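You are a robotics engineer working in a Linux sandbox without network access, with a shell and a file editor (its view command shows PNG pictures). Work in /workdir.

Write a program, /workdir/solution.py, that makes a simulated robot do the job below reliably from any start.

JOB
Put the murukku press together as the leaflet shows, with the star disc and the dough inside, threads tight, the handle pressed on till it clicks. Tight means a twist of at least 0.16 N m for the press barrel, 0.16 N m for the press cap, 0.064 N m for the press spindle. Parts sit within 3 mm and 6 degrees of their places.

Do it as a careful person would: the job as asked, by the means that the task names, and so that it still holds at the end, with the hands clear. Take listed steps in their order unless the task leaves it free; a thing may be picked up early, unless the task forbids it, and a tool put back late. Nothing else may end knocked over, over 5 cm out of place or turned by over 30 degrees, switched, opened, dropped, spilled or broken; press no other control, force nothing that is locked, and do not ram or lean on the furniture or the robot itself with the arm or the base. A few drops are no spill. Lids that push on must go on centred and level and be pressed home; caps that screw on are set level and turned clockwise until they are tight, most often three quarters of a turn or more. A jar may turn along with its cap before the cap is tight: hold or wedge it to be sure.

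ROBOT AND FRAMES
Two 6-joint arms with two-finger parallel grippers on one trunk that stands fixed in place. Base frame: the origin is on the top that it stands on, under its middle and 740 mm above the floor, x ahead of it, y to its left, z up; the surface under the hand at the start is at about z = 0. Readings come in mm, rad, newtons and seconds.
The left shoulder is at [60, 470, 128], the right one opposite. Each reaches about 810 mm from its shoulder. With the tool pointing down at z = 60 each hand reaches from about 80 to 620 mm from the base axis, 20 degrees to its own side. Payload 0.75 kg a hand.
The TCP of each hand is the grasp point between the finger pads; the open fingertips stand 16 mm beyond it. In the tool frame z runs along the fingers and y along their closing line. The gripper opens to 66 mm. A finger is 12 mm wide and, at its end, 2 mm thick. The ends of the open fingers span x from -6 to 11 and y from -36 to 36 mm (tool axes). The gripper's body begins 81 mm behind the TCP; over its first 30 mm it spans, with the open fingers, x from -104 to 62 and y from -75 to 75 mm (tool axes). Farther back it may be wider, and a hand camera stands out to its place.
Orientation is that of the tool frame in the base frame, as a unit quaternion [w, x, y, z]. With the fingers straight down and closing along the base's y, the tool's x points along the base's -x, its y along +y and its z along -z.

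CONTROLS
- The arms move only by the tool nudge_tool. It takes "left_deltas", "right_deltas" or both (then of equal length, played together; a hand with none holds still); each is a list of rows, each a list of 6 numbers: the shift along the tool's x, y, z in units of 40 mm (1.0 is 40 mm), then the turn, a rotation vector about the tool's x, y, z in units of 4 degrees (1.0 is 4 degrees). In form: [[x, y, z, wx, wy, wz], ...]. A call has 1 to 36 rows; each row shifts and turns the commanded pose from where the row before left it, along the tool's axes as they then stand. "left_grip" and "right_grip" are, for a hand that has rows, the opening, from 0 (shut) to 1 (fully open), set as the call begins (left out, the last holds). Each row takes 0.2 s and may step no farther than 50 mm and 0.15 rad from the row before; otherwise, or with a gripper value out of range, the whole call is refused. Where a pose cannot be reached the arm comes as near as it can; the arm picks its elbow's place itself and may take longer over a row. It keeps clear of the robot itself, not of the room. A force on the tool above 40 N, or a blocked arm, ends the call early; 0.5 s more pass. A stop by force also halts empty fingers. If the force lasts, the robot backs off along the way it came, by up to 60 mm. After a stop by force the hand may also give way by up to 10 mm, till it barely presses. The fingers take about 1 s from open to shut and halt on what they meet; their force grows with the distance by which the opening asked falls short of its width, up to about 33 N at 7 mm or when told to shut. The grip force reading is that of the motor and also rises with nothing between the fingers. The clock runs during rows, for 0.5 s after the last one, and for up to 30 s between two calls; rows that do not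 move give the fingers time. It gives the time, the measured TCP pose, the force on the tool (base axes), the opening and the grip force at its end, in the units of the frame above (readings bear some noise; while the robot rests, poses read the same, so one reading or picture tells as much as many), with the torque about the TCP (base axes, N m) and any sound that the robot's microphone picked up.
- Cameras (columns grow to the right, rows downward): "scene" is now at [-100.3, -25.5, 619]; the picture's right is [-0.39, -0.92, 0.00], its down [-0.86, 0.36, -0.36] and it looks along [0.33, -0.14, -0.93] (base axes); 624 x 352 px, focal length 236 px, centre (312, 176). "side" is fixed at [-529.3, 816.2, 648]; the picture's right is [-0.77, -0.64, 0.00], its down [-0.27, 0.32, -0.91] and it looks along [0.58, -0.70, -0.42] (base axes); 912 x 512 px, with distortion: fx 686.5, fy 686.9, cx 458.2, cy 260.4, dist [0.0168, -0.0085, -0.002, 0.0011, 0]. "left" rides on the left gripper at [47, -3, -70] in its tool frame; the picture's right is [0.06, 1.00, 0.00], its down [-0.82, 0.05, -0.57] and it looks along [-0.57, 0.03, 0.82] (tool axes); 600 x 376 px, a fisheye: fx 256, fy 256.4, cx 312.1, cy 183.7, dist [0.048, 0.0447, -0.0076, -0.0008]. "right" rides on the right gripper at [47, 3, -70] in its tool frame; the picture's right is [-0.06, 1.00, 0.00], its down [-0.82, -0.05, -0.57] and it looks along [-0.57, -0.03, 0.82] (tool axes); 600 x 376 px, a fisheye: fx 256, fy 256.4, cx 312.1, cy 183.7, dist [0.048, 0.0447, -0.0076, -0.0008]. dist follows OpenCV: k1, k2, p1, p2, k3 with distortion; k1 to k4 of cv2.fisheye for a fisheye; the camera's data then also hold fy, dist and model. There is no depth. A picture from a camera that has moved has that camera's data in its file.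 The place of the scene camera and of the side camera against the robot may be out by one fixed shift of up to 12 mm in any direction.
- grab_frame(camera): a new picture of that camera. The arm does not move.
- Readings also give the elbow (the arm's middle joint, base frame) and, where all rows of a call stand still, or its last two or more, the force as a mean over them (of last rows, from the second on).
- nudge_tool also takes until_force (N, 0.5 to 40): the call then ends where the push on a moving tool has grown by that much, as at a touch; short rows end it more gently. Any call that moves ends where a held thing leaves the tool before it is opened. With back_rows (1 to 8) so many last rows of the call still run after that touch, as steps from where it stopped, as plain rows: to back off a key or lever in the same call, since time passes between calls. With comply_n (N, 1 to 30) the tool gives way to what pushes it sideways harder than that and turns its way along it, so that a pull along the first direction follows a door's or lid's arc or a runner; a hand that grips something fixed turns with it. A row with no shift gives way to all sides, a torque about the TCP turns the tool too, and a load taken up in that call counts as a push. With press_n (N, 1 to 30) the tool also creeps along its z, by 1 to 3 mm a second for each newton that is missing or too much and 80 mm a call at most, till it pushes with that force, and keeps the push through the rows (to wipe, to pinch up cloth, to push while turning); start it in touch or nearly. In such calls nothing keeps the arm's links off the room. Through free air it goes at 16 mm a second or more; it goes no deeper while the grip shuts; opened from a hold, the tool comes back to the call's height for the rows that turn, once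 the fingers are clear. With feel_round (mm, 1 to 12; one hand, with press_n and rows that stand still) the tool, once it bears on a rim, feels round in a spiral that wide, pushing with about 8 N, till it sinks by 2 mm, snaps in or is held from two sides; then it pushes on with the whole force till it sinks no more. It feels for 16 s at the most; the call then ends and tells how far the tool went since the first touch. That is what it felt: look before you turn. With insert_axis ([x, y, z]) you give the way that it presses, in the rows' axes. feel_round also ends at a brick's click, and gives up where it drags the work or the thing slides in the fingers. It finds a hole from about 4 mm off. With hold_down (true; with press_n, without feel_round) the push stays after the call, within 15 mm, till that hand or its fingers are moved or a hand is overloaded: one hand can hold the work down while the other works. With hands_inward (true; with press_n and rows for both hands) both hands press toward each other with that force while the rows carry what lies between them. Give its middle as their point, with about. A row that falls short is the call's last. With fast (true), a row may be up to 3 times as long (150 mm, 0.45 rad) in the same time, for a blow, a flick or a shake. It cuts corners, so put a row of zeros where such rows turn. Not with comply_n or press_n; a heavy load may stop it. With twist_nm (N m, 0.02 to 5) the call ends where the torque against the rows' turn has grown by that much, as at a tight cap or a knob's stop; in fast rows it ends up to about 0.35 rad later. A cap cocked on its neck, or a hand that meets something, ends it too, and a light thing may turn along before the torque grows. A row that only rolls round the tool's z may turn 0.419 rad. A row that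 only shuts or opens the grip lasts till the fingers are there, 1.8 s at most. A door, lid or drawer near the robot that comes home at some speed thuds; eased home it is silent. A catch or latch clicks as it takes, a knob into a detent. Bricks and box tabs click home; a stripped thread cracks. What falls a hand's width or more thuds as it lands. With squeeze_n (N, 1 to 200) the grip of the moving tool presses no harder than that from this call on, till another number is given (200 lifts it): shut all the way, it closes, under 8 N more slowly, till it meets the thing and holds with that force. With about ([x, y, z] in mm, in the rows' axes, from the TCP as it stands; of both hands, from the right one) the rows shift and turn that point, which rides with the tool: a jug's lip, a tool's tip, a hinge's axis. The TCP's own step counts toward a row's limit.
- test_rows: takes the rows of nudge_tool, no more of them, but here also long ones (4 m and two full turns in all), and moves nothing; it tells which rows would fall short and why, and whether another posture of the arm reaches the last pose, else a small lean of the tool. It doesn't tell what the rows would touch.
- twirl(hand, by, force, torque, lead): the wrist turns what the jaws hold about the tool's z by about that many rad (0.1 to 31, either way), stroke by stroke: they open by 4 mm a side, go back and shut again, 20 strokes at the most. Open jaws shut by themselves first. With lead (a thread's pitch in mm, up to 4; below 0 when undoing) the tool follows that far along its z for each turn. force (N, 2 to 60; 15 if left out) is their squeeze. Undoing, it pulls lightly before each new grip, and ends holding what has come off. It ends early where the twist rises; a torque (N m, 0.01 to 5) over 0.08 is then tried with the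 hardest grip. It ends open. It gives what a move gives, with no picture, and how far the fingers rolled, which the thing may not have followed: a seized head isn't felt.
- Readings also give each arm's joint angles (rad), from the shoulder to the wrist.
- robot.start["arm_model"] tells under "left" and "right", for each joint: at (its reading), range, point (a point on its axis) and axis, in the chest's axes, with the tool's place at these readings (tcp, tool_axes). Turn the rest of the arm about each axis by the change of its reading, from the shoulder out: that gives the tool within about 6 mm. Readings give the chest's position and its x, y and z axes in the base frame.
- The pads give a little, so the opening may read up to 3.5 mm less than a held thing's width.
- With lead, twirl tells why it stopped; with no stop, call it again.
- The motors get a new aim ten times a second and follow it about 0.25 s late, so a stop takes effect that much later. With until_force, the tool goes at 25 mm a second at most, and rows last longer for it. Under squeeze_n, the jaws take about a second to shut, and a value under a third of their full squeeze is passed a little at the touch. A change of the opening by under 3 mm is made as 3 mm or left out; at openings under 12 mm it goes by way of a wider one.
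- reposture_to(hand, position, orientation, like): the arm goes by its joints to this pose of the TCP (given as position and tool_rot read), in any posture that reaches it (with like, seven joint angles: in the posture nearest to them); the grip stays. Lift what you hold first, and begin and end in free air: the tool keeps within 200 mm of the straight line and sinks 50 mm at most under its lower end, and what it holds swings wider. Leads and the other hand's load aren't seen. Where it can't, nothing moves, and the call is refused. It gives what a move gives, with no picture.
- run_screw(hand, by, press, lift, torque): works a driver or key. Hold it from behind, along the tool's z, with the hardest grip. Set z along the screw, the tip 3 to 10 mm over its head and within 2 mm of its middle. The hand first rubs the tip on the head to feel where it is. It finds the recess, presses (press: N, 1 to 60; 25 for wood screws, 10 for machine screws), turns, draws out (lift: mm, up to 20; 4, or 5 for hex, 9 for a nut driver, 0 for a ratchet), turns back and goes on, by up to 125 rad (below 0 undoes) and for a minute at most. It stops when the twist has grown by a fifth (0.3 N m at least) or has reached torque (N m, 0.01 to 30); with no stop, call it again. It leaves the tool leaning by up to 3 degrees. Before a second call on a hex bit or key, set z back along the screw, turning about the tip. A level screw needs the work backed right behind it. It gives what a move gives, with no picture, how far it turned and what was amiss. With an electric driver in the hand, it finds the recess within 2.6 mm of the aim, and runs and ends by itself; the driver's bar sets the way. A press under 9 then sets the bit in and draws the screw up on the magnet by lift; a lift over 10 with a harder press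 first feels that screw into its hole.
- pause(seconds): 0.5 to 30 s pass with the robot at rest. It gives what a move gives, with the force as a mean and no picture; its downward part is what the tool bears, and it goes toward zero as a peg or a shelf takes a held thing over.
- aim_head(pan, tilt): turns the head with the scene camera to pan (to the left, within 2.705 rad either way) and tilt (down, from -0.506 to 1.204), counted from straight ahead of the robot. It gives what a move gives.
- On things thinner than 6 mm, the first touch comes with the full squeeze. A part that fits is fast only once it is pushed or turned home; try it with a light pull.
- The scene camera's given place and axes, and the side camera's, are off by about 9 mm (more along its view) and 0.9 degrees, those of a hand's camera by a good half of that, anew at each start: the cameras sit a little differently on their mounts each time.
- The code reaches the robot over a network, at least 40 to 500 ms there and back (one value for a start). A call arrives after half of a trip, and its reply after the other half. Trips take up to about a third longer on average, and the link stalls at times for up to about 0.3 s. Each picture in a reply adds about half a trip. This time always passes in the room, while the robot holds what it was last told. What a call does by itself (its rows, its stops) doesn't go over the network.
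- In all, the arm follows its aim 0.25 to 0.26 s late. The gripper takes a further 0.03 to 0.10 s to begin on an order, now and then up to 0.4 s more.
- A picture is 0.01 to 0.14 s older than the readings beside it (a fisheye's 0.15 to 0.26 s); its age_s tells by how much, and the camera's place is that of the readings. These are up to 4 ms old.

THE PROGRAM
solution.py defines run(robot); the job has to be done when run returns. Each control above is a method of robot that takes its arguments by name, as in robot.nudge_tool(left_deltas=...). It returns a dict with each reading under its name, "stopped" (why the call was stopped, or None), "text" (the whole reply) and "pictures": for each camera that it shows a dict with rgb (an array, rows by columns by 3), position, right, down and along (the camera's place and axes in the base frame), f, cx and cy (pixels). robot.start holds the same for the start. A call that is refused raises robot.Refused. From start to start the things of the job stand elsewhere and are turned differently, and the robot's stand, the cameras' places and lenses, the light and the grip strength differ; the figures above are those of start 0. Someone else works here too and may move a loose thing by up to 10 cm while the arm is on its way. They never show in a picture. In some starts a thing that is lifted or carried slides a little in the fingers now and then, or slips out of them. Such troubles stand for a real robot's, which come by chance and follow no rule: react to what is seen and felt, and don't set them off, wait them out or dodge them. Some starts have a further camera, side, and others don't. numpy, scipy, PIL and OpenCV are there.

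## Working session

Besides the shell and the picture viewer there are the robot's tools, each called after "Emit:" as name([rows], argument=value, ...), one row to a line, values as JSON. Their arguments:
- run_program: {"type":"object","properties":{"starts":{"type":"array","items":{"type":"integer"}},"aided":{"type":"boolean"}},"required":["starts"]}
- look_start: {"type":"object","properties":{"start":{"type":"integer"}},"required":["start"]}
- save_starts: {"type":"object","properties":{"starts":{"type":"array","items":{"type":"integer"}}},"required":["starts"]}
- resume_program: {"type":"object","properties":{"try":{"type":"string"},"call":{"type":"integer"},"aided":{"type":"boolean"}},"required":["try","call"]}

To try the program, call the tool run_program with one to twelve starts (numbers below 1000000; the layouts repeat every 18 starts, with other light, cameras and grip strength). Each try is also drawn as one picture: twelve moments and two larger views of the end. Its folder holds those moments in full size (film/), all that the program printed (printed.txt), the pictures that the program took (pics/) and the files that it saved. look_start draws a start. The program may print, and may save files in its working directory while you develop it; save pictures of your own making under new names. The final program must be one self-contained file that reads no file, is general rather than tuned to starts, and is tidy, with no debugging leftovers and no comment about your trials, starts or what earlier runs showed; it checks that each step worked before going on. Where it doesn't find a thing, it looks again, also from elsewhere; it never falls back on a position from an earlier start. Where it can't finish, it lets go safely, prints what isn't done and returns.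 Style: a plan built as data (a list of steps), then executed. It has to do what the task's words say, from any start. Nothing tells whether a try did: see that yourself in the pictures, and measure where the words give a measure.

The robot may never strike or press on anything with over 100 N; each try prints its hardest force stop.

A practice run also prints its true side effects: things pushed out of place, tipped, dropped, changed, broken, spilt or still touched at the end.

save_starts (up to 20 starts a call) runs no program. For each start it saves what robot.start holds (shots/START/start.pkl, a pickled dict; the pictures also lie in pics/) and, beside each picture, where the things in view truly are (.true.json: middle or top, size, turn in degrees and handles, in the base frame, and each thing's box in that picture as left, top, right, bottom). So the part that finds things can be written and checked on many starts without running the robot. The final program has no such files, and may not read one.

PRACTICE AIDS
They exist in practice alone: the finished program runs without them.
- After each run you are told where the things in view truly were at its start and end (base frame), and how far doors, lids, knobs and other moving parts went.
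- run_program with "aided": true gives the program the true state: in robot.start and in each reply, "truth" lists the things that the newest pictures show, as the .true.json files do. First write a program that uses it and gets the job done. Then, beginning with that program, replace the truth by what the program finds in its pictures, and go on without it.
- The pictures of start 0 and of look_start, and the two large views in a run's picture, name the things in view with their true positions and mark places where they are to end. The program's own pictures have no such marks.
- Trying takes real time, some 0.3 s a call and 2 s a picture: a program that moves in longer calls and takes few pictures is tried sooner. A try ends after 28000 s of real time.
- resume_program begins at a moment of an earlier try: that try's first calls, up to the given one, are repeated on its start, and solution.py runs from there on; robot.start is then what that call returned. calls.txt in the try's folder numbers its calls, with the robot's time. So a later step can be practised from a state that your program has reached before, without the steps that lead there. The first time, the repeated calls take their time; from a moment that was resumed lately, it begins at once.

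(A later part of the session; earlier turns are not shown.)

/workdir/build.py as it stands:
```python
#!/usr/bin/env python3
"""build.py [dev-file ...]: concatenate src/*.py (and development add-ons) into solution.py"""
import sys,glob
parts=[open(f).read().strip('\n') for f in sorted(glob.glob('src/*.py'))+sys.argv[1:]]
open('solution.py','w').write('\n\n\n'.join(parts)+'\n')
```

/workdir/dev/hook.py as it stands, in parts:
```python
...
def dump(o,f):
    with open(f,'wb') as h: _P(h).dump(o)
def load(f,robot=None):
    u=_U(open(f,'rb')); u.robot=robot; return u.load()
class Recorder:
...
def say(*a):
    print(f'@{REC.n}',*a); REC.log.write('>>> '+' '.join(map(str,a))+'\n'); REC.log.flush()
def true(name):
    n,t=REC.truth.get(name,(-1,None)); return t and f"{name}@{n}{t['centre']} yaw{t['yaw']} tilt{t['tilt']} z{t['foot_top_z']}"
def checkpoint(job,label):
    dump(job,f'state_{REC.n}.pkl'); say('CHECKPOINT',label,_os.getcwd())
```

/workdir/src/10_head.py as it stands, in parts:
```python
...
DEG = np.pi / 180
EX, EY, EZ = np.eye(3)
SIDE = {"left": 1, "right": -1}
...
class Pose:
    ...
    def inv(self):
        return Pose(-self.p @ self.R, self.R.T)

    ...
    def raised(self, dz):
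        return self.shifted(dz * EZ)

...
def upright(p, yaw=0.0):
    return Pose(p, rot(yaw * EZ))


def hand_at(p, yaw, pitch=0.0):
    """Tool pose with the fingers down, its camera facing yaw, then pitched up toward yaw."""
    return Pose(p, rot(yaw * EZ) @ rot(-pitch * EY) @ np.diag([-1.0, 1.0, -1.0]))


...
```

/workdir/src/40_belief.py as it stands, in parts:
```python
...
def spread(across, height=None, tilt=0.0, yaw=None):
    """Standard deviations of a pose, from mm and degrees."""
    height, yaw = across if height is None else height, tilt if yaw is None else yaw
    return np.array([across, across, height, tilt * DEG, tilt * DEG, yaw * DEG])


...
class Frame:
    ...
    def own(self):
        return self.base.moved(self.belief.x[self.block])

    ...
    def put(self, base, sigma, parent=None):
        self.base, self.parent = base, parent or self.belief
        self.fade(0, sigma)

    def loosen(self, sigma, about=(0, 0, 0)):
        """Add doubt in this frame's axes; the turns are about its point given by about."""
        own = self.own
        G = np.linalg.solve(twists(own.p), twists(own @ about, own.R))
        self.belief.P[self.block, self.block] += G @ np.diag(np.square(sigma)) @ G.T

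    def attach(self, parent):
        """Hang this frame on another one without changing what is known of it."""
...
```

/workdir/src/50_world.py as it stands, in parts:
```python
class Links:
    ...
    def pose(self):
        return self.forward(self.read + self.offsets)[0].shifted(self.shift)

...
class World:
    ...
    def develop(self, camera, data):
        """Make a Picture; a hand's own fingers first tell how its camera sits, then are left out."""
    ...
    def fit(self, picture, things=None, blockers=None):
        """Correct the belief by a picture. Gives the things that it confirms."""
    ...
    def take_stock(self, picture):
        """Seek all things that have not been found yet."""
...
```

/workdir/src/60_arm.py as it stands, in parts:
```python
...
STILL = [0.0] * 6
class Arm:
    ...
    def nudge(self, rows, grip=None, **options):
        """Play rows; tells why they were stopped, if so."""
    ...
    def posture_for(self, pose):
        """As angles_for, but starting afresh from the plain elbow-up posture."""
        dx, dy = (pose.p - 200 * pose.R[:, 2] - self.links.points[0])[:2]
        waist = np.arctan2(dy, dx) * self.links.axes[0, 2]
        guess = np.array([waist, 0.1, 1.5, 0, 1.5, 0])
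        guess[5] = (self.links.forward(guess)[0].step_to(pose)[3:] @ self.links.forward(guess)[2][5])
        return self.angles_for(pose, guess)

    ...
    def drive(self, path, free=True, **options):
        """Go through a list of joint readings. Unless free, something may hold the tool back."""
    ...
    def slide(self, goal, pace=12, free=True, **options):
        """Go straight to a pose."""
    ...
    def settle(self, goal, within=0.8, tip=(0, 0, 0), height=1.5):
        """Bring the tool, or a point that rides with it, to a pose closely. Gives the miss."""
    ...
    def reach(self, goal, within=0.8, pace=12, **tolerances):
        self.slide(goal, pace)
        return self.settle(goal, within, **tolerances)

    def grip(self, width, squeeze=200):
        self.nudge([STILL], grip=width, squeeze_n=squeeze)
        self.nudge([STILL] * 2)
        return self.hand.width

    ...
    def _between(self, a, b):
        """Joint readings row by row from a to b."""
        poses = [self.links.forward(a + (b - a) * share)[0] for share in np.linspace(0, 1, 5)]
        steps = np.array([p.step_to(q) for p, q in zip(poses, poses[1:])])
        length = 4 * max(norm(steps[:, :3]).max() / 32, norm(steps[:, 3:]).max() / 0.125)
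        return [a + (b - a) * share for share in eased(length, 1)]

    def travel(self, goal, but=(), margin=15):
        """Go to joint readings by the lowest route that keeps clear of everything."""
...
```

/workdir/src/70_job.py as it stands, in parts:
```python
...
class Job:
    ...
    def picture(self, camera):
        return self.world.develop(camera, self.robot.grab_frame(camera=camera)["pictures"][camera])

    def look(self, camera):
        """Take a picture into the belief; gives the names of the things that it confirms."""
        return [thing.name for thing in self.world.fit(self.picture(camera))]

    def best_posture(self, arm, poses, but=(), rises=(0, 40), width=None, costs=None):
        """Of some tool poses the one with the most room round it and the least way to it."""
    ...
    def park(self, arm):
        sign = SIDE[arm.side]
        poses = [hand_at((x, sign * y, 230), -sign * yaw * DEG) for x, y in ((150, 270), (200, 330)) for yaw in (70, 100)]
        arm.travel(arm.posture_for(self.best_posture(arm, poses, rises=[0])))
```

```bash
cd /workdir && cat > dev/e4.py <<'EOF'
YAWS=np.arange(-180,180,15)*DEG
def pick(job,arm,name,gz,width,squeeze,opening=66,hover=45):
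    W=job.world; t=W[name]; hand=arm.hand
    but=(name,'disc holder','spindle holder','saucer')
    g=job.best_posture(arm,[hand_at(t.pose@(gz*EZ),y) for y in YAWS],but=but,width=opening,rises=(0,hover))
    goal=lambda: Pose(t.pose@(gz*EZ),g.R)
    if abs(hand.width-opening)>3: arm.grip(opening)
    arm.travel(arm.posture_for(goal().raised(hover)))
    t.loosen(spread(4,0,0,0)); say(name,'hover',job.look(arm.side))
    arm.reach(goal().raised(20),1.5,height=3); t.loosen(spread(1,0,0,0)); job.look(arm.side)
    arm.reach(goal(),0.8,pace=8); t.loosen(spread(1,0,0,0)); job.look(arm.side)
    arm.settle(goal(),0.8)
    say('before grip: thing in hand',(hand.pose.inv()@t.pose).p,true(name))
    w=arm.grip(0,squeeze); say('width',w,arm.reply[arm.side+'_gripper_force'])
    t.attach(hand); hand.held=t; t.as_found=False; t.loosen(spread(1,0.5,0.7,0))
    arm.slide(hand.pose.raised(15),8)
    f=job.look(arm.side); say('held',name in f,t.own.p,'tilt',t.pose.tilt/DEG,true(name))
def over(job,arm,t,base,z,yaw):
    return upright(base.pose.p*(1,1,0)+z*EZ,yaw)@t.own.inv()
def bring(job,arm,t,base,z,hover,but,roll=None):
    poses=[over(job,arm,t,base,z,y) for y in YAWS]
    costs=None
    if roll is not None:
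        q=[arm.posture_for(p) for p in poses]; costs=[0 if a is None else 10*abs(a[5]-roll) for a in q]
    g=job.best_posture(arm,poses,but=but,rises=(0,hover),costs=costs); yaw=(g@t.own).yaw
    goal=lambda dz=0: over(job,arm,t,base,z+dz,yaw)
    arm.travel(arm.posture_for(goal(hover)))
    t.loosen(spread(1,1,1.5,0),about=-t.own.p@t.own.R); base.loosen(spread(2,0,0,2)); say('over',job.look(arm.side),t.own.p)
    arm.reach(goal(6),1.0,tip=t.own.p); job.look(arm.side)
    arm.reach(goal(),0.7,pace=5,tip=t.own.p); job.look(arm.side); arm.settle(goal(),0.7,tip=t.own.p)
    say('placed',(base.pose.inv()@t.pose).p,'tilt',t.pose.tilt/DEG,true(t.name),true(base.name))
    return goal
def st(arm):
    r=arm.reply; s=arm.side
    return f"p={arm.hand.pose.p} roll={arm.links.read[5]:.2f} F={r[s+'_force']} T={r[s+'_torque']} w={r[s+'_width']}"
def first(robot):
        job=Job(robot); W=job.world; L,R=job.arms['left'],job.arms['right']
        pic=W.develop('scene',robot.start['pictures']['scene']); W.take_stock(pic); W.fit(pic)
        for a in (L,R):
            job.park(a); job.look(a.side)
        job.look('scene')
        for a in (R,L):
            s=SIDE[a.side]
            for p,y in (((170,s*130,190),-s*120),):
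                a.travel(a.posture_for(job.best_posture(a,[hand_at(p,(y+d)*DEG) for d in (0,20,-20)],rises=[0]))); job.look(a.side)
            if a is R: job.park(a)
        disc,ring,barrel=W['disc'],W['ring'],W['barrel']
        pick(job,L,'disc',13.5,49,15)
        goal=bring(job,L,disc,ring,20,25,('ring',))
        L.grip(56); L.hand.held=None; disc.put(Pose((0,0,4)),spread(1,0.5,1,0),ring); ring.loosen(spread(2,0,0,2))
        L.slide(L.hand.pose.raised(30)); say(job.look('left'),(ring.pose.inv()@disc.pose).p,true('disc'))
        pick(job,L,'barrel',97,49,200)
        goal=bring(job,L,barrel,ring,18,20,('ring','disc'),roll=-2.6)
        L.slide(goal(-7),4,free=False); job.look('left'); say(st(L),true('barrel'))
        checkpoint(job,'barrel set')
        return job
def run(robot):
    global REC
    REC=robot=Recorder(robot)
    try:
        job=first(robot); W=job.world; L,R=job.arms['left'],job.arms['right']
        L.nudge([STILL]*8,press_n=12); say(st(L)); job.picture('left'); say(true('barrel'),true('ring'))
        for k in range(9):
            s=L.nudge([[0,0,0,0,0,0.1/(4*DEG)]]*6,press_n=12,twist_nm=0.25); say(st(L)); job.picture('left'); say(true('barrel'),true('ring'))
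            if s or L.links.read[5]>2.3: break
    finally:
        _pk.dump(REC.calls,open('calls.pkl','wb'))
EOF
./build.py dev/hook.py dev/e4.py
```

```text
(no output)
```

Emit:
run_program(starts=[0,1], aided=true)

```text
start 0: the program ran to its end; ended at 139 s after 96 calls; force stops 0; side effects: mp barrel is still touched; picture: runs/008_start0/film.png
truly, at the start (base frame, mm): press foot ring middle [119.0, -76.0, 12.0], turned -119.0 degrees; star disc middle [66.0, 207.0, 28.0], turned -91.0 degrees; roll of dough middle [239.0, 274.0, 40.0], turned -86.0 degrees; press piston middle [68.0, -217.0, 16.0], turned -105.0 degrees; press barrel middle [179.0, 141.0, 53.0], turned -104.0 degrees; press cap middle [6.0, -296.0, 13.0], turned -81.0 degrees; press spindle middle [261.0, -247.0, 63.0], turned -103.0 degrees; press handle middle [235.0, -359.0, 28.0], turned -103.0 degrees; murukku press leaflet middle [423.0, 54.0, 133.0], turned -90.0 degrees; steel saucer middle [239.0, 274.0, 6.0], turned -86.0 degrees; spindle holder middle [244.0, -320.0, 19.0], turned -103.0 degrees; fine-hole disc middle [68.0, 290.0, 28.0], turned -91.0 degrees; ribbon disc middle [65.0, 124.0, 28.0], turned -91.0 degrees; disc holder middle [66.0, 207.0, 13.0], turned -91.0 degrees
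truly, at the end (base frame, mm): press foot ring middle [119.0, -78.0, 12.0], turned -117.0 degrees; star disc middle [120.0, -78.0, 6.0], turned -90.0 degrees; roll of dough middle [239.0, 274.0, 40.0], turned -86.0 degrees; press piston middle [68.0, -217.0, 16.0], turned -105.0 degrees; press barrel middle [119.0, -78.0, 64.0], turned 69.0 degrees; press cap middle [6.0, -296.0, 13.0], turned -81.0 degrees; press spindle middle [261.0, -247.0, 63.0], turned -103.0 degrees; press handle middle [235.0, -359.0, 28.0], turned -103.0 degrees; ribbon disc middle [65.0, 124.0, 28.0], turned -91.0 degrees; spindle holder middle [244.0, -320.0, 19.0], turned -103.0 degrees; disc holder middle [66.0, 207.0, 13.0], turned -91.0 degrees; murukku press leaflet middle [423.0, 54.0, 133.0], turned -90.0 degrees; fine-hole disc middle [68.0, 290.0, 28.0], turned -91.0 degrees; steel saucer middle [239.0, 274.0, 6.0], turned -86.0 degrees
: joint 6 at its end (1 is at the shoulder); short by 0.0 mm and 0.105 rad)
@83 p=[119.6 -76.4 106.4] roll=-3.06 F=[-0.5, 1.7, 6.3] T=[-0.03, 0.07, 0.06] w=48.8
@84 barrel@84[119.0, -78.0, 64.0] yaw69.0 tilt0 z[11.0, 116.0] ring@84[119.0, -78.0, 12.0] yaw-117.0 tilt0 z[0.0, 24.0]
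   [85 nudge_tool]  left hand out of reach, approached as far as the arm can: row 1 (row 1: joint 6 at its end (1 is at the shoulder); short by 0.0 mm and 0.105 rad)
@85 p=[119.6 -76.4 106.4] roll=-3.06 F=[0.9, 2.0, 6.6] T=[-0.06, 0.11, 0.04] w=48.8
@86 barrel@86[119.0, -78.0, 64.0] yaw69.0 tilt0 z[11.0, 116.0] ring@86[119.0, -78.0, 12.0] yaw-117.0 tilt0 z[0.0, 24.0]
   [87 nudge_tool]  left hand out of reach, approached as far as the arm can: row 1 (row 1: joint 6 at its end (1 is at the shoulder); short by 0.0 mm and 0.105 rad)
@87 p=[119.6 -76.4 106.4] roll=-3.06 F=[0.1, 0.6, 6.3] T=[-0.06, 0.09, 0.08] w=48.7
@88 barrel@88[119.0, -78.0, 64.0] yaw69.0 tilt0 z[11.0, 116.0] ring@88[119.0, -78.0, 12.0] yaw-117.0 tilt0 z[0.0, 24.0]
   [89 nudge_tool]  left hand out of reach, approached as far as the arm can: row 1 (row 1: joint 6 at its end (1 is at the shoulder); short by 0.0 mm and 0.105 rad)
@89 p=[119.6 -76.4 106.4] roll=-3.06 F=[-0.1, 2.0, 5.7] T=[0.0, 0.12, 0.12] w=48.7
@90 barrel@90[119.0, -78.0, 64.0] yaw69.0 tilt0 z[11.0, 116.0] ring@90[119.0, -78.0, 12.0] yaw-117.0 tilt0 z[0.0, 24.0]
   [91 nudge_tool]  left hand out of reach, approached as far as the arm can: row 1 (row 1: joint 6 at its end (1 is at the shoulder); short by 0.0 mm and 0.105 rad)
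@91 p=[119.6 -76.4 106.4] roll=-3.06 F=[-1.4, 1.4, 5.3] T=[0.01, 0.08, 0.09] w=48.7
@92 barrel@92[119.0, -78.0, 64.0] yaw69.0 tilt0 z[11.0, 116.0] ring@92[119.0, -78.0, 12.0] yaw-117.0 tilt0 z[0.0, 24.0]
   [93 nudge_tool]  left hand out of reach, approached as far as the arm can: row 1 (row 1: joint 6 at its end (1 is at the shoulder); short by 0.0 mm and 0.105 rad)
@93 p=[119.6 -76.4 106.4] roll=-3.06 F=[-0.9, 1.5, 6.3] T=[-0.04, 0.08, 0.05] w=48.7
@94 barrel@94[119.0, -78.0, 64.0] yaw69.0 tilt0 z[11.0, 116.0] ring@94[119.0, -78.0, 12.0] yaw-117.0 tilt0 z[0.0, 24.0]
   [95 nudge_tool]  left hand out of reach, approached as far as the arm can: row 1 (row 1: joint 6 at its end (1 is at the shoulder); short by 0.0 mm and 0.105 rad)
@95 p=[119.6 -76.4 106.4] roll=-3.06 F=[-0.1, 2.4, 7.5] T=[0.0, 0.03, 0.01] w=48.7
@96 barrel@96[119.0, -78.0, 64.0] yaw69.0 tilt0 z[11.0, 116.0] ring@96[119.0, -78.0, 12.0] yaw-117.0 tilt0 z[0.0, 24.0]

start 1: the program ran to its end; ended at 123 s after 86 calls; force stops 0; side effects: mp barrel is still touched; picture: runs/008_start1/film.png
truly, at the start (base frame, mm): press foot ring middle [113.0, -11.0, 12.0], turned -106.0 degrees; star disc middle [30.0, 237.0, 28.0], turned -95.0 degrees; roll of dough middle [325.0, 175.0, 40.0], turned -81.0 degrees; press piston middle [40.0, -187.0, 16.0], turned -79.0 degrees; press barrel middle [223.0, 17.0, 53.0], turned -96.0 degrees; press cap middle [67.0, -269.0, 13.0], turned -88.0 degrees; press spindle middle [159.0, -195.0, 63.0], turned -78.0 degrees; press handle middle [183.0, -308.0, 28.0], turned -78.0 degrees; murukku press leaflet middle [416.0, -160.0, 133.0], turned -96.0 degrees; steel saucer middle [325.0, 175.0, 6.0], turned -81.0 degrees; spindle holder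 middle [175.0, -268.0, 19.0], turned -78.0 degrees; ribbon disc middle [23.0, 154.0, 28.0], turned -95.0 degrees; disc holder middle [30.0, 237.0, 13.0], turned -95.0 degrees; fine-hole disc middle [37.0, 319.0, 28.0], turned -95.0 degrees
truly, at the end (base frame, mm): press foot ring middle [104.0, 1.0, 12.0], turned -123.0 degrees; star disc middle [104.0, 0.0, 5.0], turned -156.0 degrees; roll of dough middle [325.0, 175.0, 40.0], turned -81.0 degrees; press piston middle [40.0, -187.0, 16.0], turned -79.0 degrees; press barrel middle [107.0, -5.0, 63.0], turned 89.0 degrees; press cap middle [67.0, -269.0, 13.0], turned -88.0 degrees; press spindle middle [159.0, -195.0, 63.0], turned -78.0 degrees; press handle middle [183.0, -308.0, 28.0], turned -78.0 degrees; ribbon disc middle [23.0, 154.0, 28.0], turned -95.0 degrees; spindle holder middle [175.0, -268.0, 19.0], turned -78.0 degrees; disc holder middle [30.0, 237.0, 13.0], turned -95.0 degrees; steel saucer middle [325.0, 175.0, 6.0], turned -81.0 degrees; murukku press leaflet middle [416.0, -160.0, 133.0], turned -96.0 degrees; fine-hole disc middle [37.0, 319.0, 28.0], turned -95.0 degrees
w 1 (row 1: joint 6 at its end (1 is at the shoulder); short by 0.0 mm and 0.105 rad)
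@73 p=[114.4 -12.3 109.5] roll=-3.05 F=[-0.2, -0.6, 10.8] T=[0.02, -0.04, 0.15] w=48.6
@74 barrel@74[107.0, -5.0, 63.0] yaw89.0 tilt11 z[5.0, 121.0] ring@74[104.0, 1.0, 12.0] yaw-123.0 tilt0 z[0.0, 24.0]
   [75 nudge_tool]  left hand out of reach, approached as far as the arm can: row 1 (row 1: joint 6 at its end (1 is at the shoulder); short by 0.0 mm and 0.105 rad)
@75 p=[114.3 -12.3 109.5] roll=-3.05 F=[0.0, -2.0, 10.9] T=[0.04, -0.07, 0.13] w=48.6
@76 barrel@76[107.0, -5.0, 63.0] yaw89.0 tilt11 z[5.0, 121.0] ring@76[104.0, 1.0, 12.0] yaw-123.0 tilt0 z[0.0, 24.0]
   [77 nudge_tool]  left hand out of reach, approached as far as the arm can: row 1 (row 1: joint 6 at its end (1 is at the shoulder); short by 0.0 mm and 0.105 rad)
@77 p=[114.3 -12.3 109.5] roll=-3.05 F=[0.5, -2.0, 9.7] T=[-0.01, -0.05, 0.18] w=48.6
@78 barrel@78[107.0, -5.0, 63.0] yaw89.0 tilt11 z[5.0, 121.0] ring@78[104.0, 1.0, 12.0] yaw-123.0 tilt0 z[0.0, 24.0]
   [79 nudge_tool]  left hand out of reach, approached as far as the arm can: row 1 (row 1: joint 6 at its end (1 is at the shoulder); short by 0.0 mm and 0.105 rad)
@79 p=[114.3 -12.3 109.4] roll=-3.05 F=[1.0, -1.5, 10.7] T=[0.0, 0.0, 0.13] w=48.6
@80 barrel@80[107.0, -5.0, 63.0] yaw89.0 tilt11 z[5.0, 121.0] ring@80[104.0, 1.0, 12.0] yaw-123.0 tilt0 z[0.0, 24.0]
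   [81 nudge_tool]  left hand out of reach, approached as far as the arm can: row 1 (row 1: joint 6 at its end (1 is at the shoulder); short by 0.0 mm and 0.105 rad)
@81 p=[114.3 -12.3 109.4] roll=-3.05 F=[0.6, -1.0, 10.5] T=[-0.04, -0.05, 0.13] w=48.6
@82 barrel@82[107.0, -5.0, 63.0] yaw89.0 tilt11 z[5.0, 121.0] ring@82[104.0, 1.0, 12.0] yaw-123.0 tilt0 z[0.0, 24.0]
   [83 nudge_tool]  left hand out of reach, approached as far as the arm can: row 1 (row 1: joint 6 at its end (1 is at the shoulder); short by 0.0 mm and 0.105 rad)
@83 p=[114.3 -12.3 109.4] roll=-3.06 F=[1.2, -1.3, 9.1] T=[-0.03, -0.04, 0.13] w=48.6
@84 barrel@84[107.0, -5.0, 63.0] yaw89.0 tilt11 z[5.0, 121.0] ring@84[104.0, 1.0, 12.0] yaw-123.0 tilt0 z[0.0, 24.0]
   [85 nudge_tool]  left hand out of reach, approached as far as the arm can: row 1 (row 1: joint 6 at its end (1 is at the shoulder); short by 0.0 mm and 0.105 rad)
@85 p=[114.2 -12.3 109.4] roll=-3.06 F=[0.1, -1.0, 9.4] T=[-0.06, 0.0, 0.14] w=48.6
@86 barrel@86[107.0, -5.0, 63.0] yaw89.0 tilt11 z[5.0, 121.0] ring@86[104.0, 1.0, 12.0] yaw-123.0 tilt0 z[0.0, 24.0]
```

```bash
cd /workdir && cut -c1-260 runs/008_start1/calls.log | sed -n 30,110p; cat sheet.py
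```

```text
21 nudge_tool {'left_deltas': 5} t=40.8 position=[35.1, 242.2, 43.5] force=[-0.9, -1.0, -0.6] torque=[-0.04, -0.01, 0.0] width=66.0 gripper_force=0.1 
22 nudge_tool {'left_deltas': 5} t=42.4 position=[36.4, 242.1, 43.2] force=[1.4, 1.1, 0.0] torque=[-0.04, 0.01, -0.05] width=66.0 gripper_force=0.0 
23 grab_frame {'camera': 'left'} t=None  
   LOOK looks/023_left d=[-0.1 -0.1 -0. ][-0.  -0.1 -0. ] disc:0.90[,0.9,2.4,-0.6] discH:0.77 ring:1.00[3.1,1.9,0.2] MISS []
>>> before grip: thing in hand [-0.1 -0.5 13.7] disc@23[30.0, 237.0, 28.0] yaw-95.0 tilt0 z[26.0, 29.0]
24 nudge_tool {'left_deltas': 1, 'squeeze_n': 15, 'left_grip': 0.0} t=44.7 position=[36.4, 242.1, 43.2] force=[0.9, 0.6, -0.5] torque=[-0.01, 0.04, -0.05] width=47.3 gripper_force=13.1 
25 nudge_tool {'left_deltas': 2} t=45.7 position=[36.4, 242.1, 43.2] force=[0.4, 1.0, 0.0] torque=[0.02, 0.03, -0.02] width=47.3 gripper_force=12.5 
>>> width 47.3 12.5
26 nudge_tool {'left_deltas': 7} t=47.8 position=[36.0, 240.4, 58.9] force=[0.8, 0.5, 0.3] torque=[-0.01, -0.04, -0.07] width=47.3 gripper_force=12.5 
27 grab_frame {'camera': 'left'} t=None  
   LOOK looks/027_left d=[-0.1  0.  -0.1][-0. -0.  0.] disc:0.91[,0.8,2.5,-0.2] discH:0.75 pist:0.92[,3.3,1.5,-0.6] MISS []
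>>> held True [-0.1 -0.1 13.8] tilt 0.3661497661744385 disc@27[30.0, 235.0, 43.0] yaw-95.0 tilt0 z[41.0, 45.0]
28 nudge_tool {'left_deltas': 25} t=54.0 position=[121.6, -6.2, 64.5] force=[0.3, 0.9, -0.4] torque=[0.05, -0.02, 0.08] width=47.3 gripper_force=12.6 
29 grab_frame {'camera': 'left'} t=None  
   LOOK looks/029_left d=[ 1.4 -0.  -1.2][ 0.  -0.1 -0.1] disc:0.77[,2.5,2.4,-0.3] ring:0.82[2.2,1.5,0.2] MISS []
>>> over ['disc', 'ring'] [-0.2 -0.  13.5]
30 nudge_tool {'left_deltas': 7} t=56.3 position=[118.2, -5.2, 42.8] force=[0.1, -3.7, -0.6] torque=[-0.04, -0.05, 0.03] width=47.3 gripper_force=12.8 
31 nudge_tool {'left_deltas': 5} t=57.9 position=[118.1, -6.7, 45.8] force=[0.2, -0.6, -0.8] torque=[-0.01, 0.03, 0.0] width=47.3 gripper_force=13.2 
32 grab_frame {'camera': 'left'} t=None  
   LOOK looks/032_left d=[-0.1 -0.2 -0.2][ 0.  -0.1  0. ] disc:0.91[,2.,,1.6,-0.,] ring:0.75[2.1,1.5,0.2] MISS []
33 nudge_tool {'left_deltas': 7} t=60.1 position=[118.9, -5.5, 40.5] force=[-0.1, -1.2, -1.5] torque=[0.05, -0.03, -0.02] width=47.3 gripper_force=12.6 
34 nudge_tool {'left_deltas': 5} t=61.7 position=[118.4, -6.4, 40.3] force=[0.8, -2.6, -0.8] torque=[-0.01, -0.02, 0.0] width=47.3 gripper_force=12.7 
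35 grab_frame {'camera': 'left'} t=None  
   LOOK looks/035_left d=[-0.   0.6 -0.1][-0.1 -0.1  0. ] disc:0.84[,2.7,2.6,-0.6] ring:0.72[2.6,1.2,0.2] MISS []
>>> placed [ 0.3 -0.  20.7] tilt 0.4223925850006 disc@35[113.0, -12.0, 23.0] yaw-140.0 tilt1 z[21.0, 25.0] ring@35[113.0, -11.0, 12.0] yaw-106.0 tilt0 z[0.0, 24.0]
36 nudge_tool {'left_deltas': 1, 'squeeze_n': 200, 'left_grip': 0.85} t=63.0 position=[118.6, -6.6, 40.2] force=[1.3, -1.5, -0.1] torque=[-0.05, 0.01, 0.01] width=56.1 gripper_force=0.1 
37 nudge_tool {'left_deltas': 2} t=64.0 position=[118.6, -6.6, 40.2] force=[-0.5, -1.3, -1.2] torque=[-0.05, 0.03, 0.0] width=56.1 gripper_force=0.1 
38 nudge_tool {'left_deltas': 8} t=66.1 position=[118.8, -6.1, 70.3] force=[1.7, -1.9, 0.7] torque=[-0.05, 0.01, 0.01] width=56.1 gripper_force=0.1 
39 grab_frame {'camera': 'left'} t=None  
   LOOK looks/039_left d=[-0.2 -0.1 -0. ][-0.  -0.1 -0. ] ring:0.88[2.9,2.,0.2] disc:0.87[,3.5,2.2,-0.3] MISS []
>>> ['ring', 'disc'] [-0.5 -0.8  4. ] disc@39[113.0, -12.0, 6.0] yaw-139.0 tilt0 z[4.0, 7.0]
40 nudge_tool {'left_deltas': 1, 'squeeze_n': 200, 'left_grip': 1.0} t=67.5 position=[119.0, -6.0, 70.3] force=[0.8, -3.0, -0.2] torque=[0.06, 0.02, -0.03] width=66.0 gripper_force=0.1 
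41 nudge_tool {'left_deltas': 2} t=68.5 position=[119.0, -6.0, 70.3] force=[0.2, -2.8, -0.3] torque=[0.03, 0.0, 0.0] width=66.0 gripper_force=0.0 
42 nudge_tool {'left_deltas': 27} t=74.6 position=[227.0, 24.4, 145.0] force=[0.4, -1.0, -1.1] torque=[0.04, 0.04, -0.05] width=66.0 gripper_force=0.0 
43 grab_frame {'camera': 'left'} t=None  
   LOOK looks/043_left d=[0.1 0.6 2.5][ 0.2 -0.1 -0.1] barr:0.51[,3.3,3.3,-0.7] ring:0.86[3.3,1.6,0.3] disc:0.92[,3.9,1.9,-0.2] spinH:0.68 hand:0.92[,4.5,2.8,-0.1] spin:0.84[,4.6,2.1,-1.2] sauc:1.00 MISS []
>>> barrel hover ['barrel', 'ring', 'disc', 'spindle holder', 'handle', 'spindle', 'saucer']
44 nudge_tool {'left_deltas': 8} t=77.2 position=[227.5, 22.5, 122.6] force=[-0.7, -0.3, -0.1] torque=[0.01, -0.02, 0.07] width=66.0 gripper_force=0.1 
45 grab_frame {'camera': 'left'} t=None  
   LOOK looks/045_left d=[ 0.1 -0.3  0.3][-0.1 -0.1  0. ] barr:0.47[,3.4,3.4,-0.7] ring:0.85[3.,1.6,0.3] disc:1.00[,3.6,2.,-0.2] spinH:0.67 hand:0.88[,4.5,2.8,-0.2] MISS ['spindle']
46 nudge_tool {'left_deltas': 9} t=80.0 position=[225.8, 24.4, 99.7] force=[-0.5, 1.5, -0.7] torque=[0.03, 0.0, 0.01] width=66.0 gripper_force=0.0 
47 nudge_tool {'left_deltas': 5} t=81.6 position=[226.3, 23.4, 99.5] force=[-0.3, 1.3, -0.7] torque=[0.04, 0.04, 0.02] width=66.0 gripper_force=0.0 
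48 nudge_tool {'left_deltas': 5} t=83.2 position=[228.2, 23.1, 99.6] force=[1.0, -1.0, -0.7] torque=[-0.01, 0.01, 0.0] width=66.0 gripper_force=0.0 
49 nudge_tool {'left_deltas': 5} t=84.8 position=[227.4, 23.6, 99.7] force=[0.5, -0.3, -0.7] torque=[-0.06, -0.01, 0.01] width=66.0 gripper_force=0.0 
50 grab_frame {'camera': 'left'} t=None  
   LOOK looks/050_left d=[ 0.1  0.1 -0.3][-0.  -0.1 -0. ] barr:0.49[,3.4,3.2,-0.7] ring:0.85[3.1,1.6,0.3] disc:1.00[,3.7,2.,-0.3] spinH:0.67 MISS ['handle']
>>> before grip: thing in hand [-0.2 -0.8 96.3] barrel@50[223.0, 17.0, 53.0] yaw-96.0 tilt0 z[0.0, 105.0]
51 nudge_tool {'left_deltas': 1, 'squeeze_n': 200, 'left_grip': 0.0} t=86.7 position=[226.8, 24.2, 99.7] force=[-0.1, -0.2, 0.4] torque=[-0.05, 0.04, 0.02] width=49.6 gripper_force=32.8 
52 nudge_tool {'left_deltas': 2} t=87.7 position=[226.8, 24.2, 99.7] force=[0.0, 0.3, 0.2] torque=[-0.02, 0.04, -0.02] width=49.6 gripper_force=32.9 
>>> width 49.6 32.9
53 nudge_tool {'left_deltas': 7} t=89.7 position=[226.1, 25.4, 111.9] force=[-0.1, 0.4, -3.3] torque=[0.01, 0.0, 0.0] width=49.6 gripper_force=33.0 
54 grab_frame {'camera': 'left'} t=None  
   LOOK looks/054_left d=[-0.1 -0.   0.1][-0.   0.   0.1] barr:0.45[,3.6,3.5,-0.8] ring:0.85[3.1,1.7,0.3] disc:1.00[,3.8,2.1,-0.3] spinH:0.51 MISS ['handle']
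>>> held True [-1.7 -0.  96.5] tilt 0.5342949487766749 barrel@54[222.0, 18.0, 65.0] yaw-96.0 tilt1 z[12.0, 118.0]
55 nudge_tool {'left_deltas': 36} t=98.0 position=[120.2, -7.2, 134.6] force=[-0.3, 1.3, -2.2] torque=[-0.01, 0.02, -0.04] width=48.6 gripper_force=30.8 
56 nudge_tool {'left_deltas': 4} t=99.4 position=[120.9, -7.9, 134.5] force=[0.3, -4.8, -1.8] torque=[0.02, 0.06, 0.02] width=48.6 gripper_force=30.6 
57 grab_frame {'camera': 'left'} t=None  
   LOOK looks/057_left d=[-1.  -0.4 -0.3][ 0.6 -0.7 -0.1] barr:0.59[6.,0.5,3.8] pist:0.99[,3.8,1.6,-0.6] ring:0.78[3.7,2.2,0.3] discH:1.00 sauc:1.00 MISS []
>>> over ['barrel', 'piston', 'ring', 'disc holder', 'saucer'] [ 3.1 -1.1 98.1]
58 nudge_tool {'left_deltas': 5} t=101.4 position=[120.4, -5.7, 127.9] force=[0.3, 0.4, -2.3] torque=[-0.05, 0.01, 0.03] width=48.6 gripper_force=30.4 
59 grab_frame {'camera': 'left'} t=None  
   LOOK looks/059_left d=[-0.  -0.3 -0. ][-0.1 -0.1 -0. ] barr:0.50[6.3,0.3,2.9] pist:1.00[,3.8,1.6,-0.6] ring:0.78[3.6,2.1,0.4] discH:0.89 sauc:1.00 MISS []
60 nudge_tool {'left_deltas': 7} t=103.7 position=[120.9, -6.8, 122.5] force=[0.3, -1.9, -1.7] torque=[0.02, 0.02, -0.03] width=48.6 gripper_force=30.3 
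61 nudge_tool {'left_deltas': 5} t=105.3 position=[120.4, -6.0, 122.2] force=[0.3, 0.2, -1.4] torque=[-0.09, -0.03, -0.04] width=48.6 gripper_force=30.2 
62 grab_frame {'camera': 'left'} t=None  
   LOOK looks/062_left d=[-0.1 -0.  -0. ][ 0.  -0.1 -0. ] barr:0.51[6.3,0.1,3.2] ring:0.78[3.6,2.1,0.4] pist:0.99[,3.8,1.6,-0.6] discH:0.94 sauc:1.00 MISS []
63 nudge_tool {'left_deltas': 5} t=107.2 position=[120.4, -6.0, 122.2] force=[0.7, -1.7, -2.0] torque=[0.03, 0.01, -0.05] width=48.6 gripper_force=30.0 
64 nudge_tool {'left_deltas': 5} t=108.8 position=[120.4, -5.9, 122.2] force=[-0.1, -1.9, -1.0] torque=[-0.07, -0.05, 0.0] width=48.6 gripper_force=30.0 
>>> placed [ 0.1 -0.6 18.3] tilt 0.1762102622994744 barrel@64[111.0, -9.0, 68.0] yaw122.0 tilt1 z[15.0, 122.0] ring@64[113.0, -11.0, 12.0] yaw-106.0 tilt0 z[0.0, 24.0]
65 nudge_tool {'left_deltas': 5} t=110.4 position=[122.1, -8.0, 121.1] force=[2.9, -1.9, 9.4] torque=[0.2, -0.07, -0.06] width=48.6 gripper_force=30.5 
66 grab_frame {'camera': 'left'} t=None  
   LOOK looks/066_left d=[-0.  0. -0.][ 0. -0.  0.] barr:0.58[,7.3,-1.3,3.,] pist:0.99[,3.8,1.6,-0.7] ring:0.75[3.6,2.1,0.4] discH:0.95 sauc:1.00 MISS []
>>> p=[119.9 -11.5 115.8] roll=-2.47 F=[2.9, -1.9, 9.4] T=[0.2, -0.07, -0.06] w=48.6 barrel@66[112.0, -10.0, 67.0] yaw122.0 tilt3 z[13.0, 122.0]
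>>> CHECKPOINT barrel set /workdir/runs/008_start1
67 nudge_tool {'left_deltas': 8, 'press_n': 12} t=112.9 position=[123.6, -9.1, 120.1] force=[3.3, -4.6, 11.1] torque=[0.15, -0.11, -0.02] width=48.6 gripper_force=29.9 
>>> p=[121.3 -12.6 114.8] roll=-2.48 F=[3.3, -4.6, 11.1] T=[0.15, -0.11, -0.02] w=48.6
68 grab_frame {'camera': 'left'} t=None  
>>> barrel@68[113.0, -11.0, 67.0] yaw122.0 tilt4 z[12.0, 122.0] ring@68[113.0, -11.0, 12.0] yaw-105.0 tilt0 z[0.0, 24.0]
69 nudge_tool {'left_deltas': 6, 'press_n': 12, 'twist_nm': 0.25} t=115.3 position=[116.7, -8.8, 114.6] force=[1.0, -0.6, 11.5] torque=[0.07, 0.02, 0.21] width=48.6 gripper_force=30.1 left hand out of reach, approached as far as the arm can: row 6 (row 6: join
>>> p=[114.5 -12.3 109.4] roll=-3.05 F=[1.0, -0.6, 11.5] T=[0.07, 0.02, 0.21] w=48.6
70 grab_frame {'camera': 'left'} t=None  
#!/usr/bin/env python3
"""sheet.py run n1 n2 ... [-c cols] [-s scale] [-r]: montage of look overlays (or raw pictures) into v/a.png"""
import sys,glob,cv2,numpy as np
a=sys.argv[1:]; cols,sc,raw=3,.5,False
for f in('-c','-s'):
    if f in a:
        i=a.index(f); v=float(a[i+1]); del a[i:i+2]
        if f=='-c': cols=int(v)
        else: sc=v
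run=glob.glob(f'/workdir/runs/{a[0]}*')[0]; ims=[]
for n in a[1:]:
    n,_,box=n.partition('@'); f=glob.glob(f'{run}/looks/{int(n):03d}_*.jpg')[0]; im=cv2.imread(f)[:752,:1200]
    im=cv2.copyMakeBorder(im,0,752-im.shape[0],0,0,cv2.BORDER_CONSTANT)
    if box: x0,y0,x1,y1=[2*int(v) for v in box.split(',')]; im=im[y0:y1,x0:x1]
    im=cv2.resize(im,None,fx=sc,fy=sc,interpolation=cv2.INTER_AREA if sc<1 else cv2.INTER_CUBIC); cv2.putText(im,f.split('/')[-1][:-4],(4,14),0,.5,(0,255,255),1); ims.append(im)
h,w=max(i.shape[0] for i in ims),max(i.shape[1] for i in ims)
ims=[cv2.copyMakeBorder(i,0,h-i.shape[0],0,w-i.shape[1],cv2.BORDER_CONSTANT) for i in ims]
ims+=[ims[0]*0]*(-len(ims)%cols)
cv2.imwrite('/workdir/v/a.png',np.vstack([np.hstack(ims[k:k+cols]) for k in range(0,len(ims),cols)]))
```

```bash
cd /workdir && ./sheet.py 008_start1 54@150,60,470,376 57@150,60,470,376 62@150,60,470,376 66@150,60,470,376 -c 2 -s 1.1
```

```text
(no output)
```

View /workdir/v/a.png

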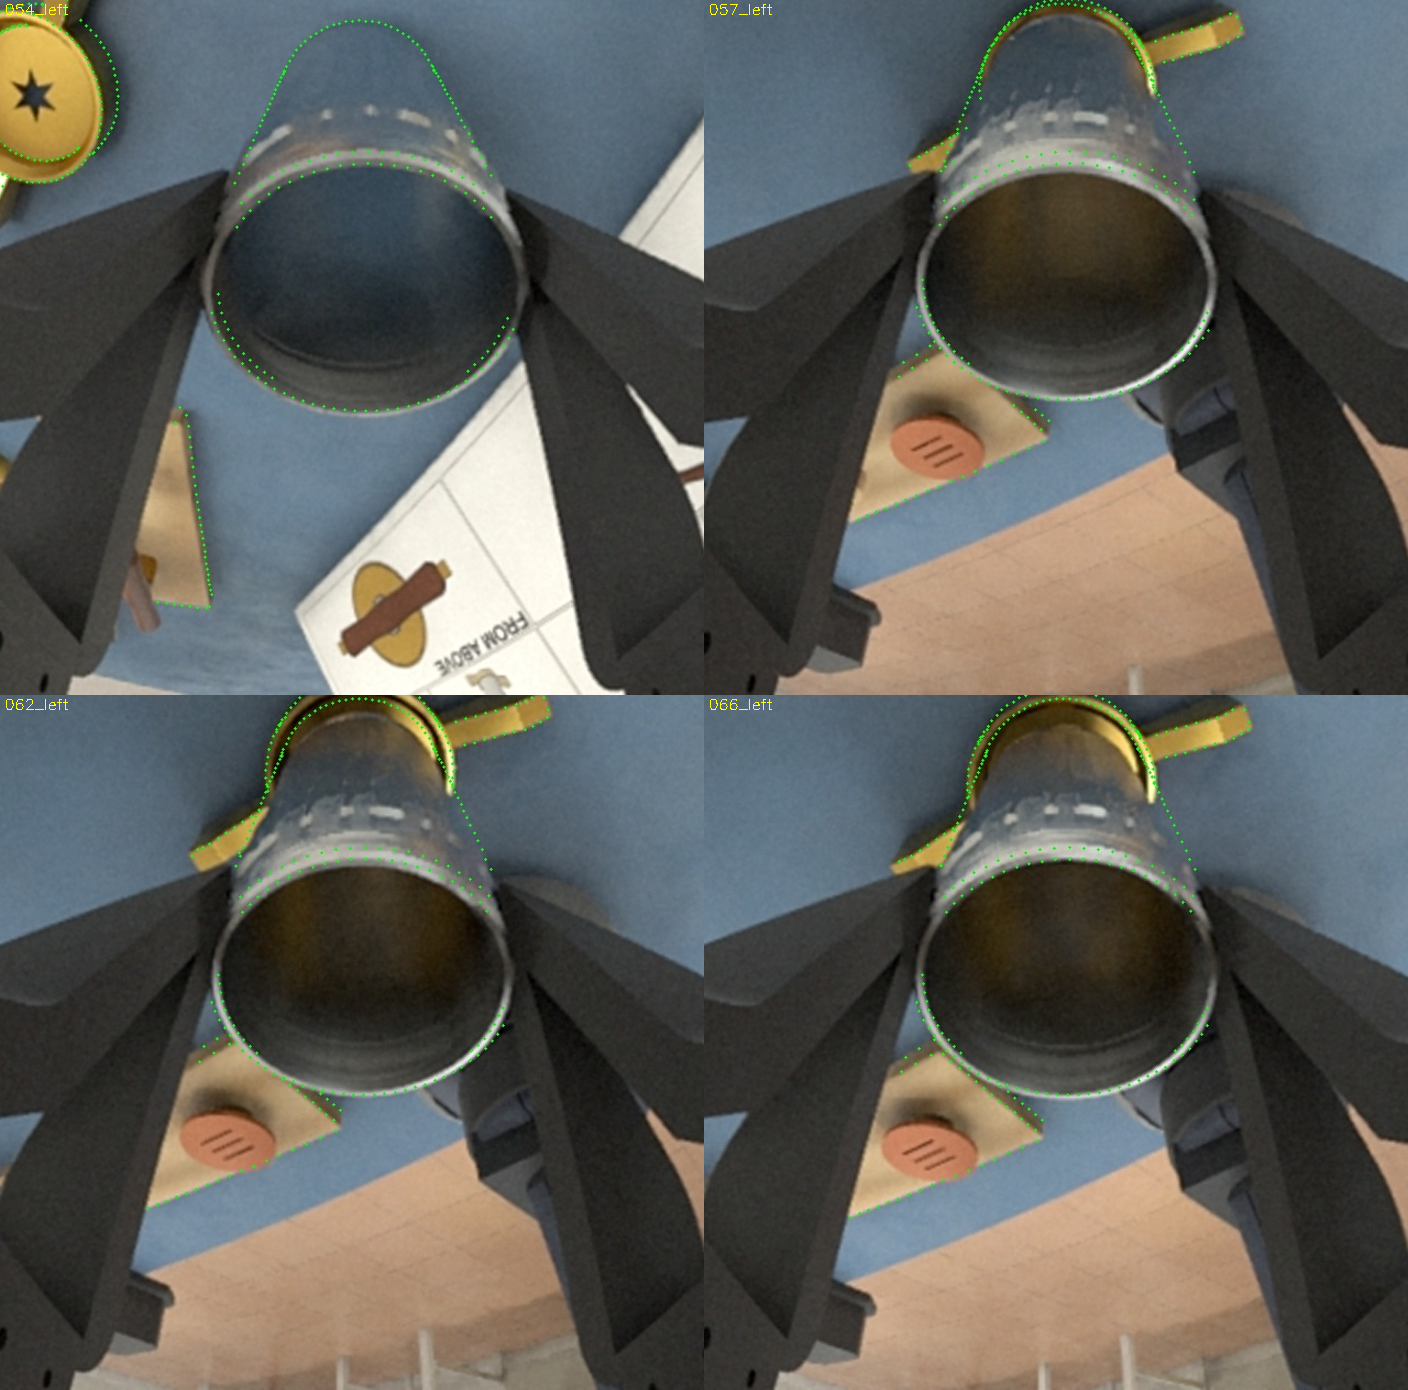

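```bash
cd /workdir && ls runs/008_start0/ && grep -n "CHECKPOINT" runs/008_start0/calls.log && tail -25 runs/008_start0/calls.txt | head -8 | cut -c1-200
cat > dev/r1.py <<'EOF'
def st(arm):
    r=arm.reply; s=arm.side
    return f"p={arm.hand.pose.p} roll={arm.links.read[5]:.2f} F={r[s+'_force']} T={r[s+'_torque']} w={r[s+'_width']}"
def run(robot):
    global REC
    import glob
    REC=robot=Recorder(robot)
    try:
        job=load(glob.glob('/workdir/runs/008_start0/state_*.pkl')[0],robot); W=job.world; L,R=job.arms['left'],job.arms['right']
        L.grip(60); L.hand.held=None; W['barrel'].attach(W.belief)
        q=L.links.read.copy(); q[5]=2.9
        L.drive(L._between(L.links.read,q)); job.look('left'); say(st(L),true('barrel'),true('ring'))
        L.settle(Pose(W['barrel'].pose@(97*EZ),hand_at((0,0,0),L.hand.pose.yaw).R))
        L.grip(0)
        L.nudge([STILL]*8,press_n=12); say(st(L)); job.picture('left'); say(true('barrel'),true('ring'))
        for k in range(14):
            s=L.nudge([[0,0,0,0,0,0.1/(4*DEG)]]*4,press_n=12,twist_nm=0.25); say(st(L)); job.picture('left'); say(true('barrel'),true('ring'))
            if s or L.links.read[5]<-2.6: break
    finally:
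        _pk.dump(REC.calls,open('calls.pkl','wb'))
EOF
./build.py dev/hook.py dev/r1.py
```

```text
calls.log
calls.pkl
calls.txt
film
film.png
looks
pics
printed.txt
solution.py
state_76.pkl
113:>>> CHECKPOINT barrel set /workdir/runs/008_start0
72 121.2 s nudge_tool
73 122.8 s nudge_tool
74 124.5 s nudge_tool
75 126.1 s nudge_tool
76 126.2 s grab_frame
77 128.7 s nudge_tool
78 128.8 s grab_frame
79 130.7 s nudge_tool
```

Emit:
resume_program(try="008_start0", call=76, aided=true)

```text
start 0: the program ran to its end; ended at 172 s after 37 calls; force stops 0; side effects: mp barrel is still touched; picture: runs/009_start0/film.png
truly, at the start (base frame, mm): press foot ring middle [119.0, -76.0, 12.0], turned -119.0 degrees; star disc middle [66.0, 207.0, 28.0], turned -91.0 degrees; roll of dough middle [239.0, 274.0, 40.0], turned -86.0 degrees; press piston middle [68.0, -217.0, 16.0], turned -105.0 degrees; press barrel middle [179.0, 141.0, 53.0], turned -104.0 degrees; press cap middle [6.0, -296.0, 13.0], turned -81.0 degrees; press spindle middle [261.0, -247.0, 63.0], turned -103.0 degrees; press handle middle [235.0, -359.0, 28.0], turned -103.0 degrees; murukku press leaflet middle [423.0, 54.0, 133.0], turned -90.0 degrees; steel saucer middle [239.0, 274.0, 6.0], turned -86.0 degrees; spindle holder middle [244.0, -320.0, 19.0], turned -103.0 degrees; fine-hole disc middle [68.0, 290.0, 28.0], turned -91.0 degrees; ribbon disc middle [65.0, 124.0, 28.0], turned -91.0 degrees; disc holder middle [66.0, 207.0, 13.0], turned -91.0 degrees
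truly, at the end (base frame, mm): press foot ring middle [120.0, -81.0, 12.0], turned -121.0 degrees; star disc middle [121.0, -81.0, 6.0], turned -94.0 degrees; roll of dough middle [239.0, 274.0, 40.0], turned -86.0 degrees; press piston middle [68.0, -217.0, 16.0], turned -105.0 degrees; press barrel middle [120.0, -81.0, 62.0], turned 145.0 degrees; press cap middle [6.0, -296.0, 13.0], turned -81.0 degrees; press spindle middle [261.0, -247.0, 63.0], turned -103.0 degrees; press handle middle [235.0, -359.0, 28.0], turned -103.0 degrees; ribbon disc middle [65.0, 124.0, 28.0], turned -91.0 degrees; spindle holder middle [244.0, -320.0, 19.0], turned -103.0 degrees; disc holder middle [66.0, 207.0, 13.0], turned -91.0 degrees; murukku press leaflet middle [423.0, 54.0, 133.0], turned -90.0 degrees; fine-hole disc middle [68.0, 290.0, 28.0], turned -91.0 degrees; steel saucer middle [239.0, 274.0, 6.0], turned -86.0 degrees
0, 12.0] yaw-121.0 tilt0 z[0.0, 24.0]
@14 p=[120.3 -78.8 108.5] roll=1.71 F=[-0.3, -2.3, 15.1] T=[0.46, 0.2, 0.06] w=49.7
@15 barrel@15[120.0, -81.0, 63.0] yaw37.0 tilt0 z[11.0, 116.0] ring@15[120.0, -81.0, 12.0] yaw-121.0 tilt0 z[0.0, 24.0]
@16 p=[120.4 -79.1 108.1] roll=1.31 F=[-0.3, 2.8, 12.3] T=[0.22, 0.13, 0.08] w=49.7
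@17 barrel@17[120.0, -81.0, 63.0] yaw14.0 tilt0 z[11.0, 116.0] ring@17[120.0, -81.0, 12.0] yaw-121.0 tilt0 z[0.0, 24.0]
@18 p=[120.4 -79.  108. ] roll=0.91 F=[0.4, 2.8, 10.8] T=[0.1, 0.1, 0.08] w=49.6
@19 barrel@19[120.0, -81.0, 63.0] yaw-9.0 tilt0 z[11.0, 116.0] ring@19[120.0, -81.0, 12.0] yaw-121.0 tilt0 z[0.0, 24.0]
@20 p=[120.7 -79.  107.9] roll=0.51 F=[-0.4, 4.9, 12.8] T=[0.03, 0.03, 0.06] w=49.4
@21 barrel@21[120.0, -81.0, 63.0] yaw-32.0 tilt0 z[10.0, 115.0] ring@21[120.0, -81.0, 12.0] yaw-121.0 tilt0 z[0.0, 24.0]
@22 p=[120.8 -79.2 107.5] roll=0.11 F=[-1.1, 1.8, 15.9] T=[0.12, 0.18, 0.07] w=49.4
@23 barrel@23[120.0, -81.0, 63.0] yaw-54.0 tilt0 z[10.0, 115.0] ring@23[120.0, -81.0, 12.0] yaw-121.0 tilt0 z[0.0, 24.0]
@24 p=[120.4 -79.2 106.7] roll=-0.29 F=[-1.2, -0.6, 14.6] T=[0.14, 0.27, 0.06] w=49.4
@25 barrel@25[120.0, -81.0, 63.0] yaw-77.0 tilt0 z[10.0, 115.0] ring@25[120.0, -81.0, 12.0] yaw-121.0 tilt0 z[0.0, 24.0]
@26 p=[120.5 -79.3 106.3] roll=-0.69 F=[-1.3, 2.6, 11.9] T=[0.16, 0.39, 0.03] w=49.6
@27 barrel@27[120.0, -81.0, 63.0] yaw-100.0 tilt0 z[10.0, 115.0] ring@27[120.0, -81.0, 12.0] yaw-121.0 tilt0 z[0.0, 24.0]
@28 p=[120.5 -79.1 105.8] roll=-1.09 F=[0.5, 0.8, 13.4] T=[0.31, 0.35, 0.1] w=49.7
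@29 barrel@29[120.0, -81.0, 62.0] yaw-123.0 tilt0 z[10.0, 115.0] ring@29[120.0, -81.0, 12.0] yaw-121.0 tilt0 z[0.0, 24.0]
@30 p=[120.5 -79.2 105.6] roll=-1.49 F=[-0.6, 2.8, 12.3] T=[0.34, 0.17, 0.1] w=49.7
@31 barrel@31[120.0, -81.0, 62.0] yaw-146.0 tilt0 z[10.0, 115.0] ring@31[120.0, -81.0, 12.0] yaw-121.0 tilt0 z[0.0, 24.0]
@32 p=[120.6 -79.2 105.3] roll=-1.89 F=[-1.5, 2.4, 11.0] T=[0.15, 0.09, 0.06] w=49.7
@33 barrel@33[120.0, -81.0, 62.0] yaw-169.0 tilt0 z[10.0, 115.0] ring@33[120.0, -81.0, 12.0] yaw-121.0 tilt0 z[0.0, 24.0]
@34 p=[120.6 -79.3 105.3] roll=-2.29 F=[-0.1, 4.9, 11.6] T=[0.03, 0.04, 0.06] w=49.6
@35 barrel@35[120.0, -81.0, 62.0] yaw168.0 tilt0 z[10.0, 115.0] ring@35[120.0, -81.0, 12.0] yaw-121.0 tilt0 z[0.0, 24.0]
@36 p=[120.6 -79.2 104.9] roll=-2.69 F=[-0.3, 3.0, 13.1] T=[0.06, 0.12, 0.09] w=49.4
@37 barrel@37[120.0, -81.0, 62.0] yaw145.0 tilt0 z[9.0, 114.0] ring@37[120.0, -81.0, 12.0] yaw-121.0 tilt0 z[0.0, 24.0]
```

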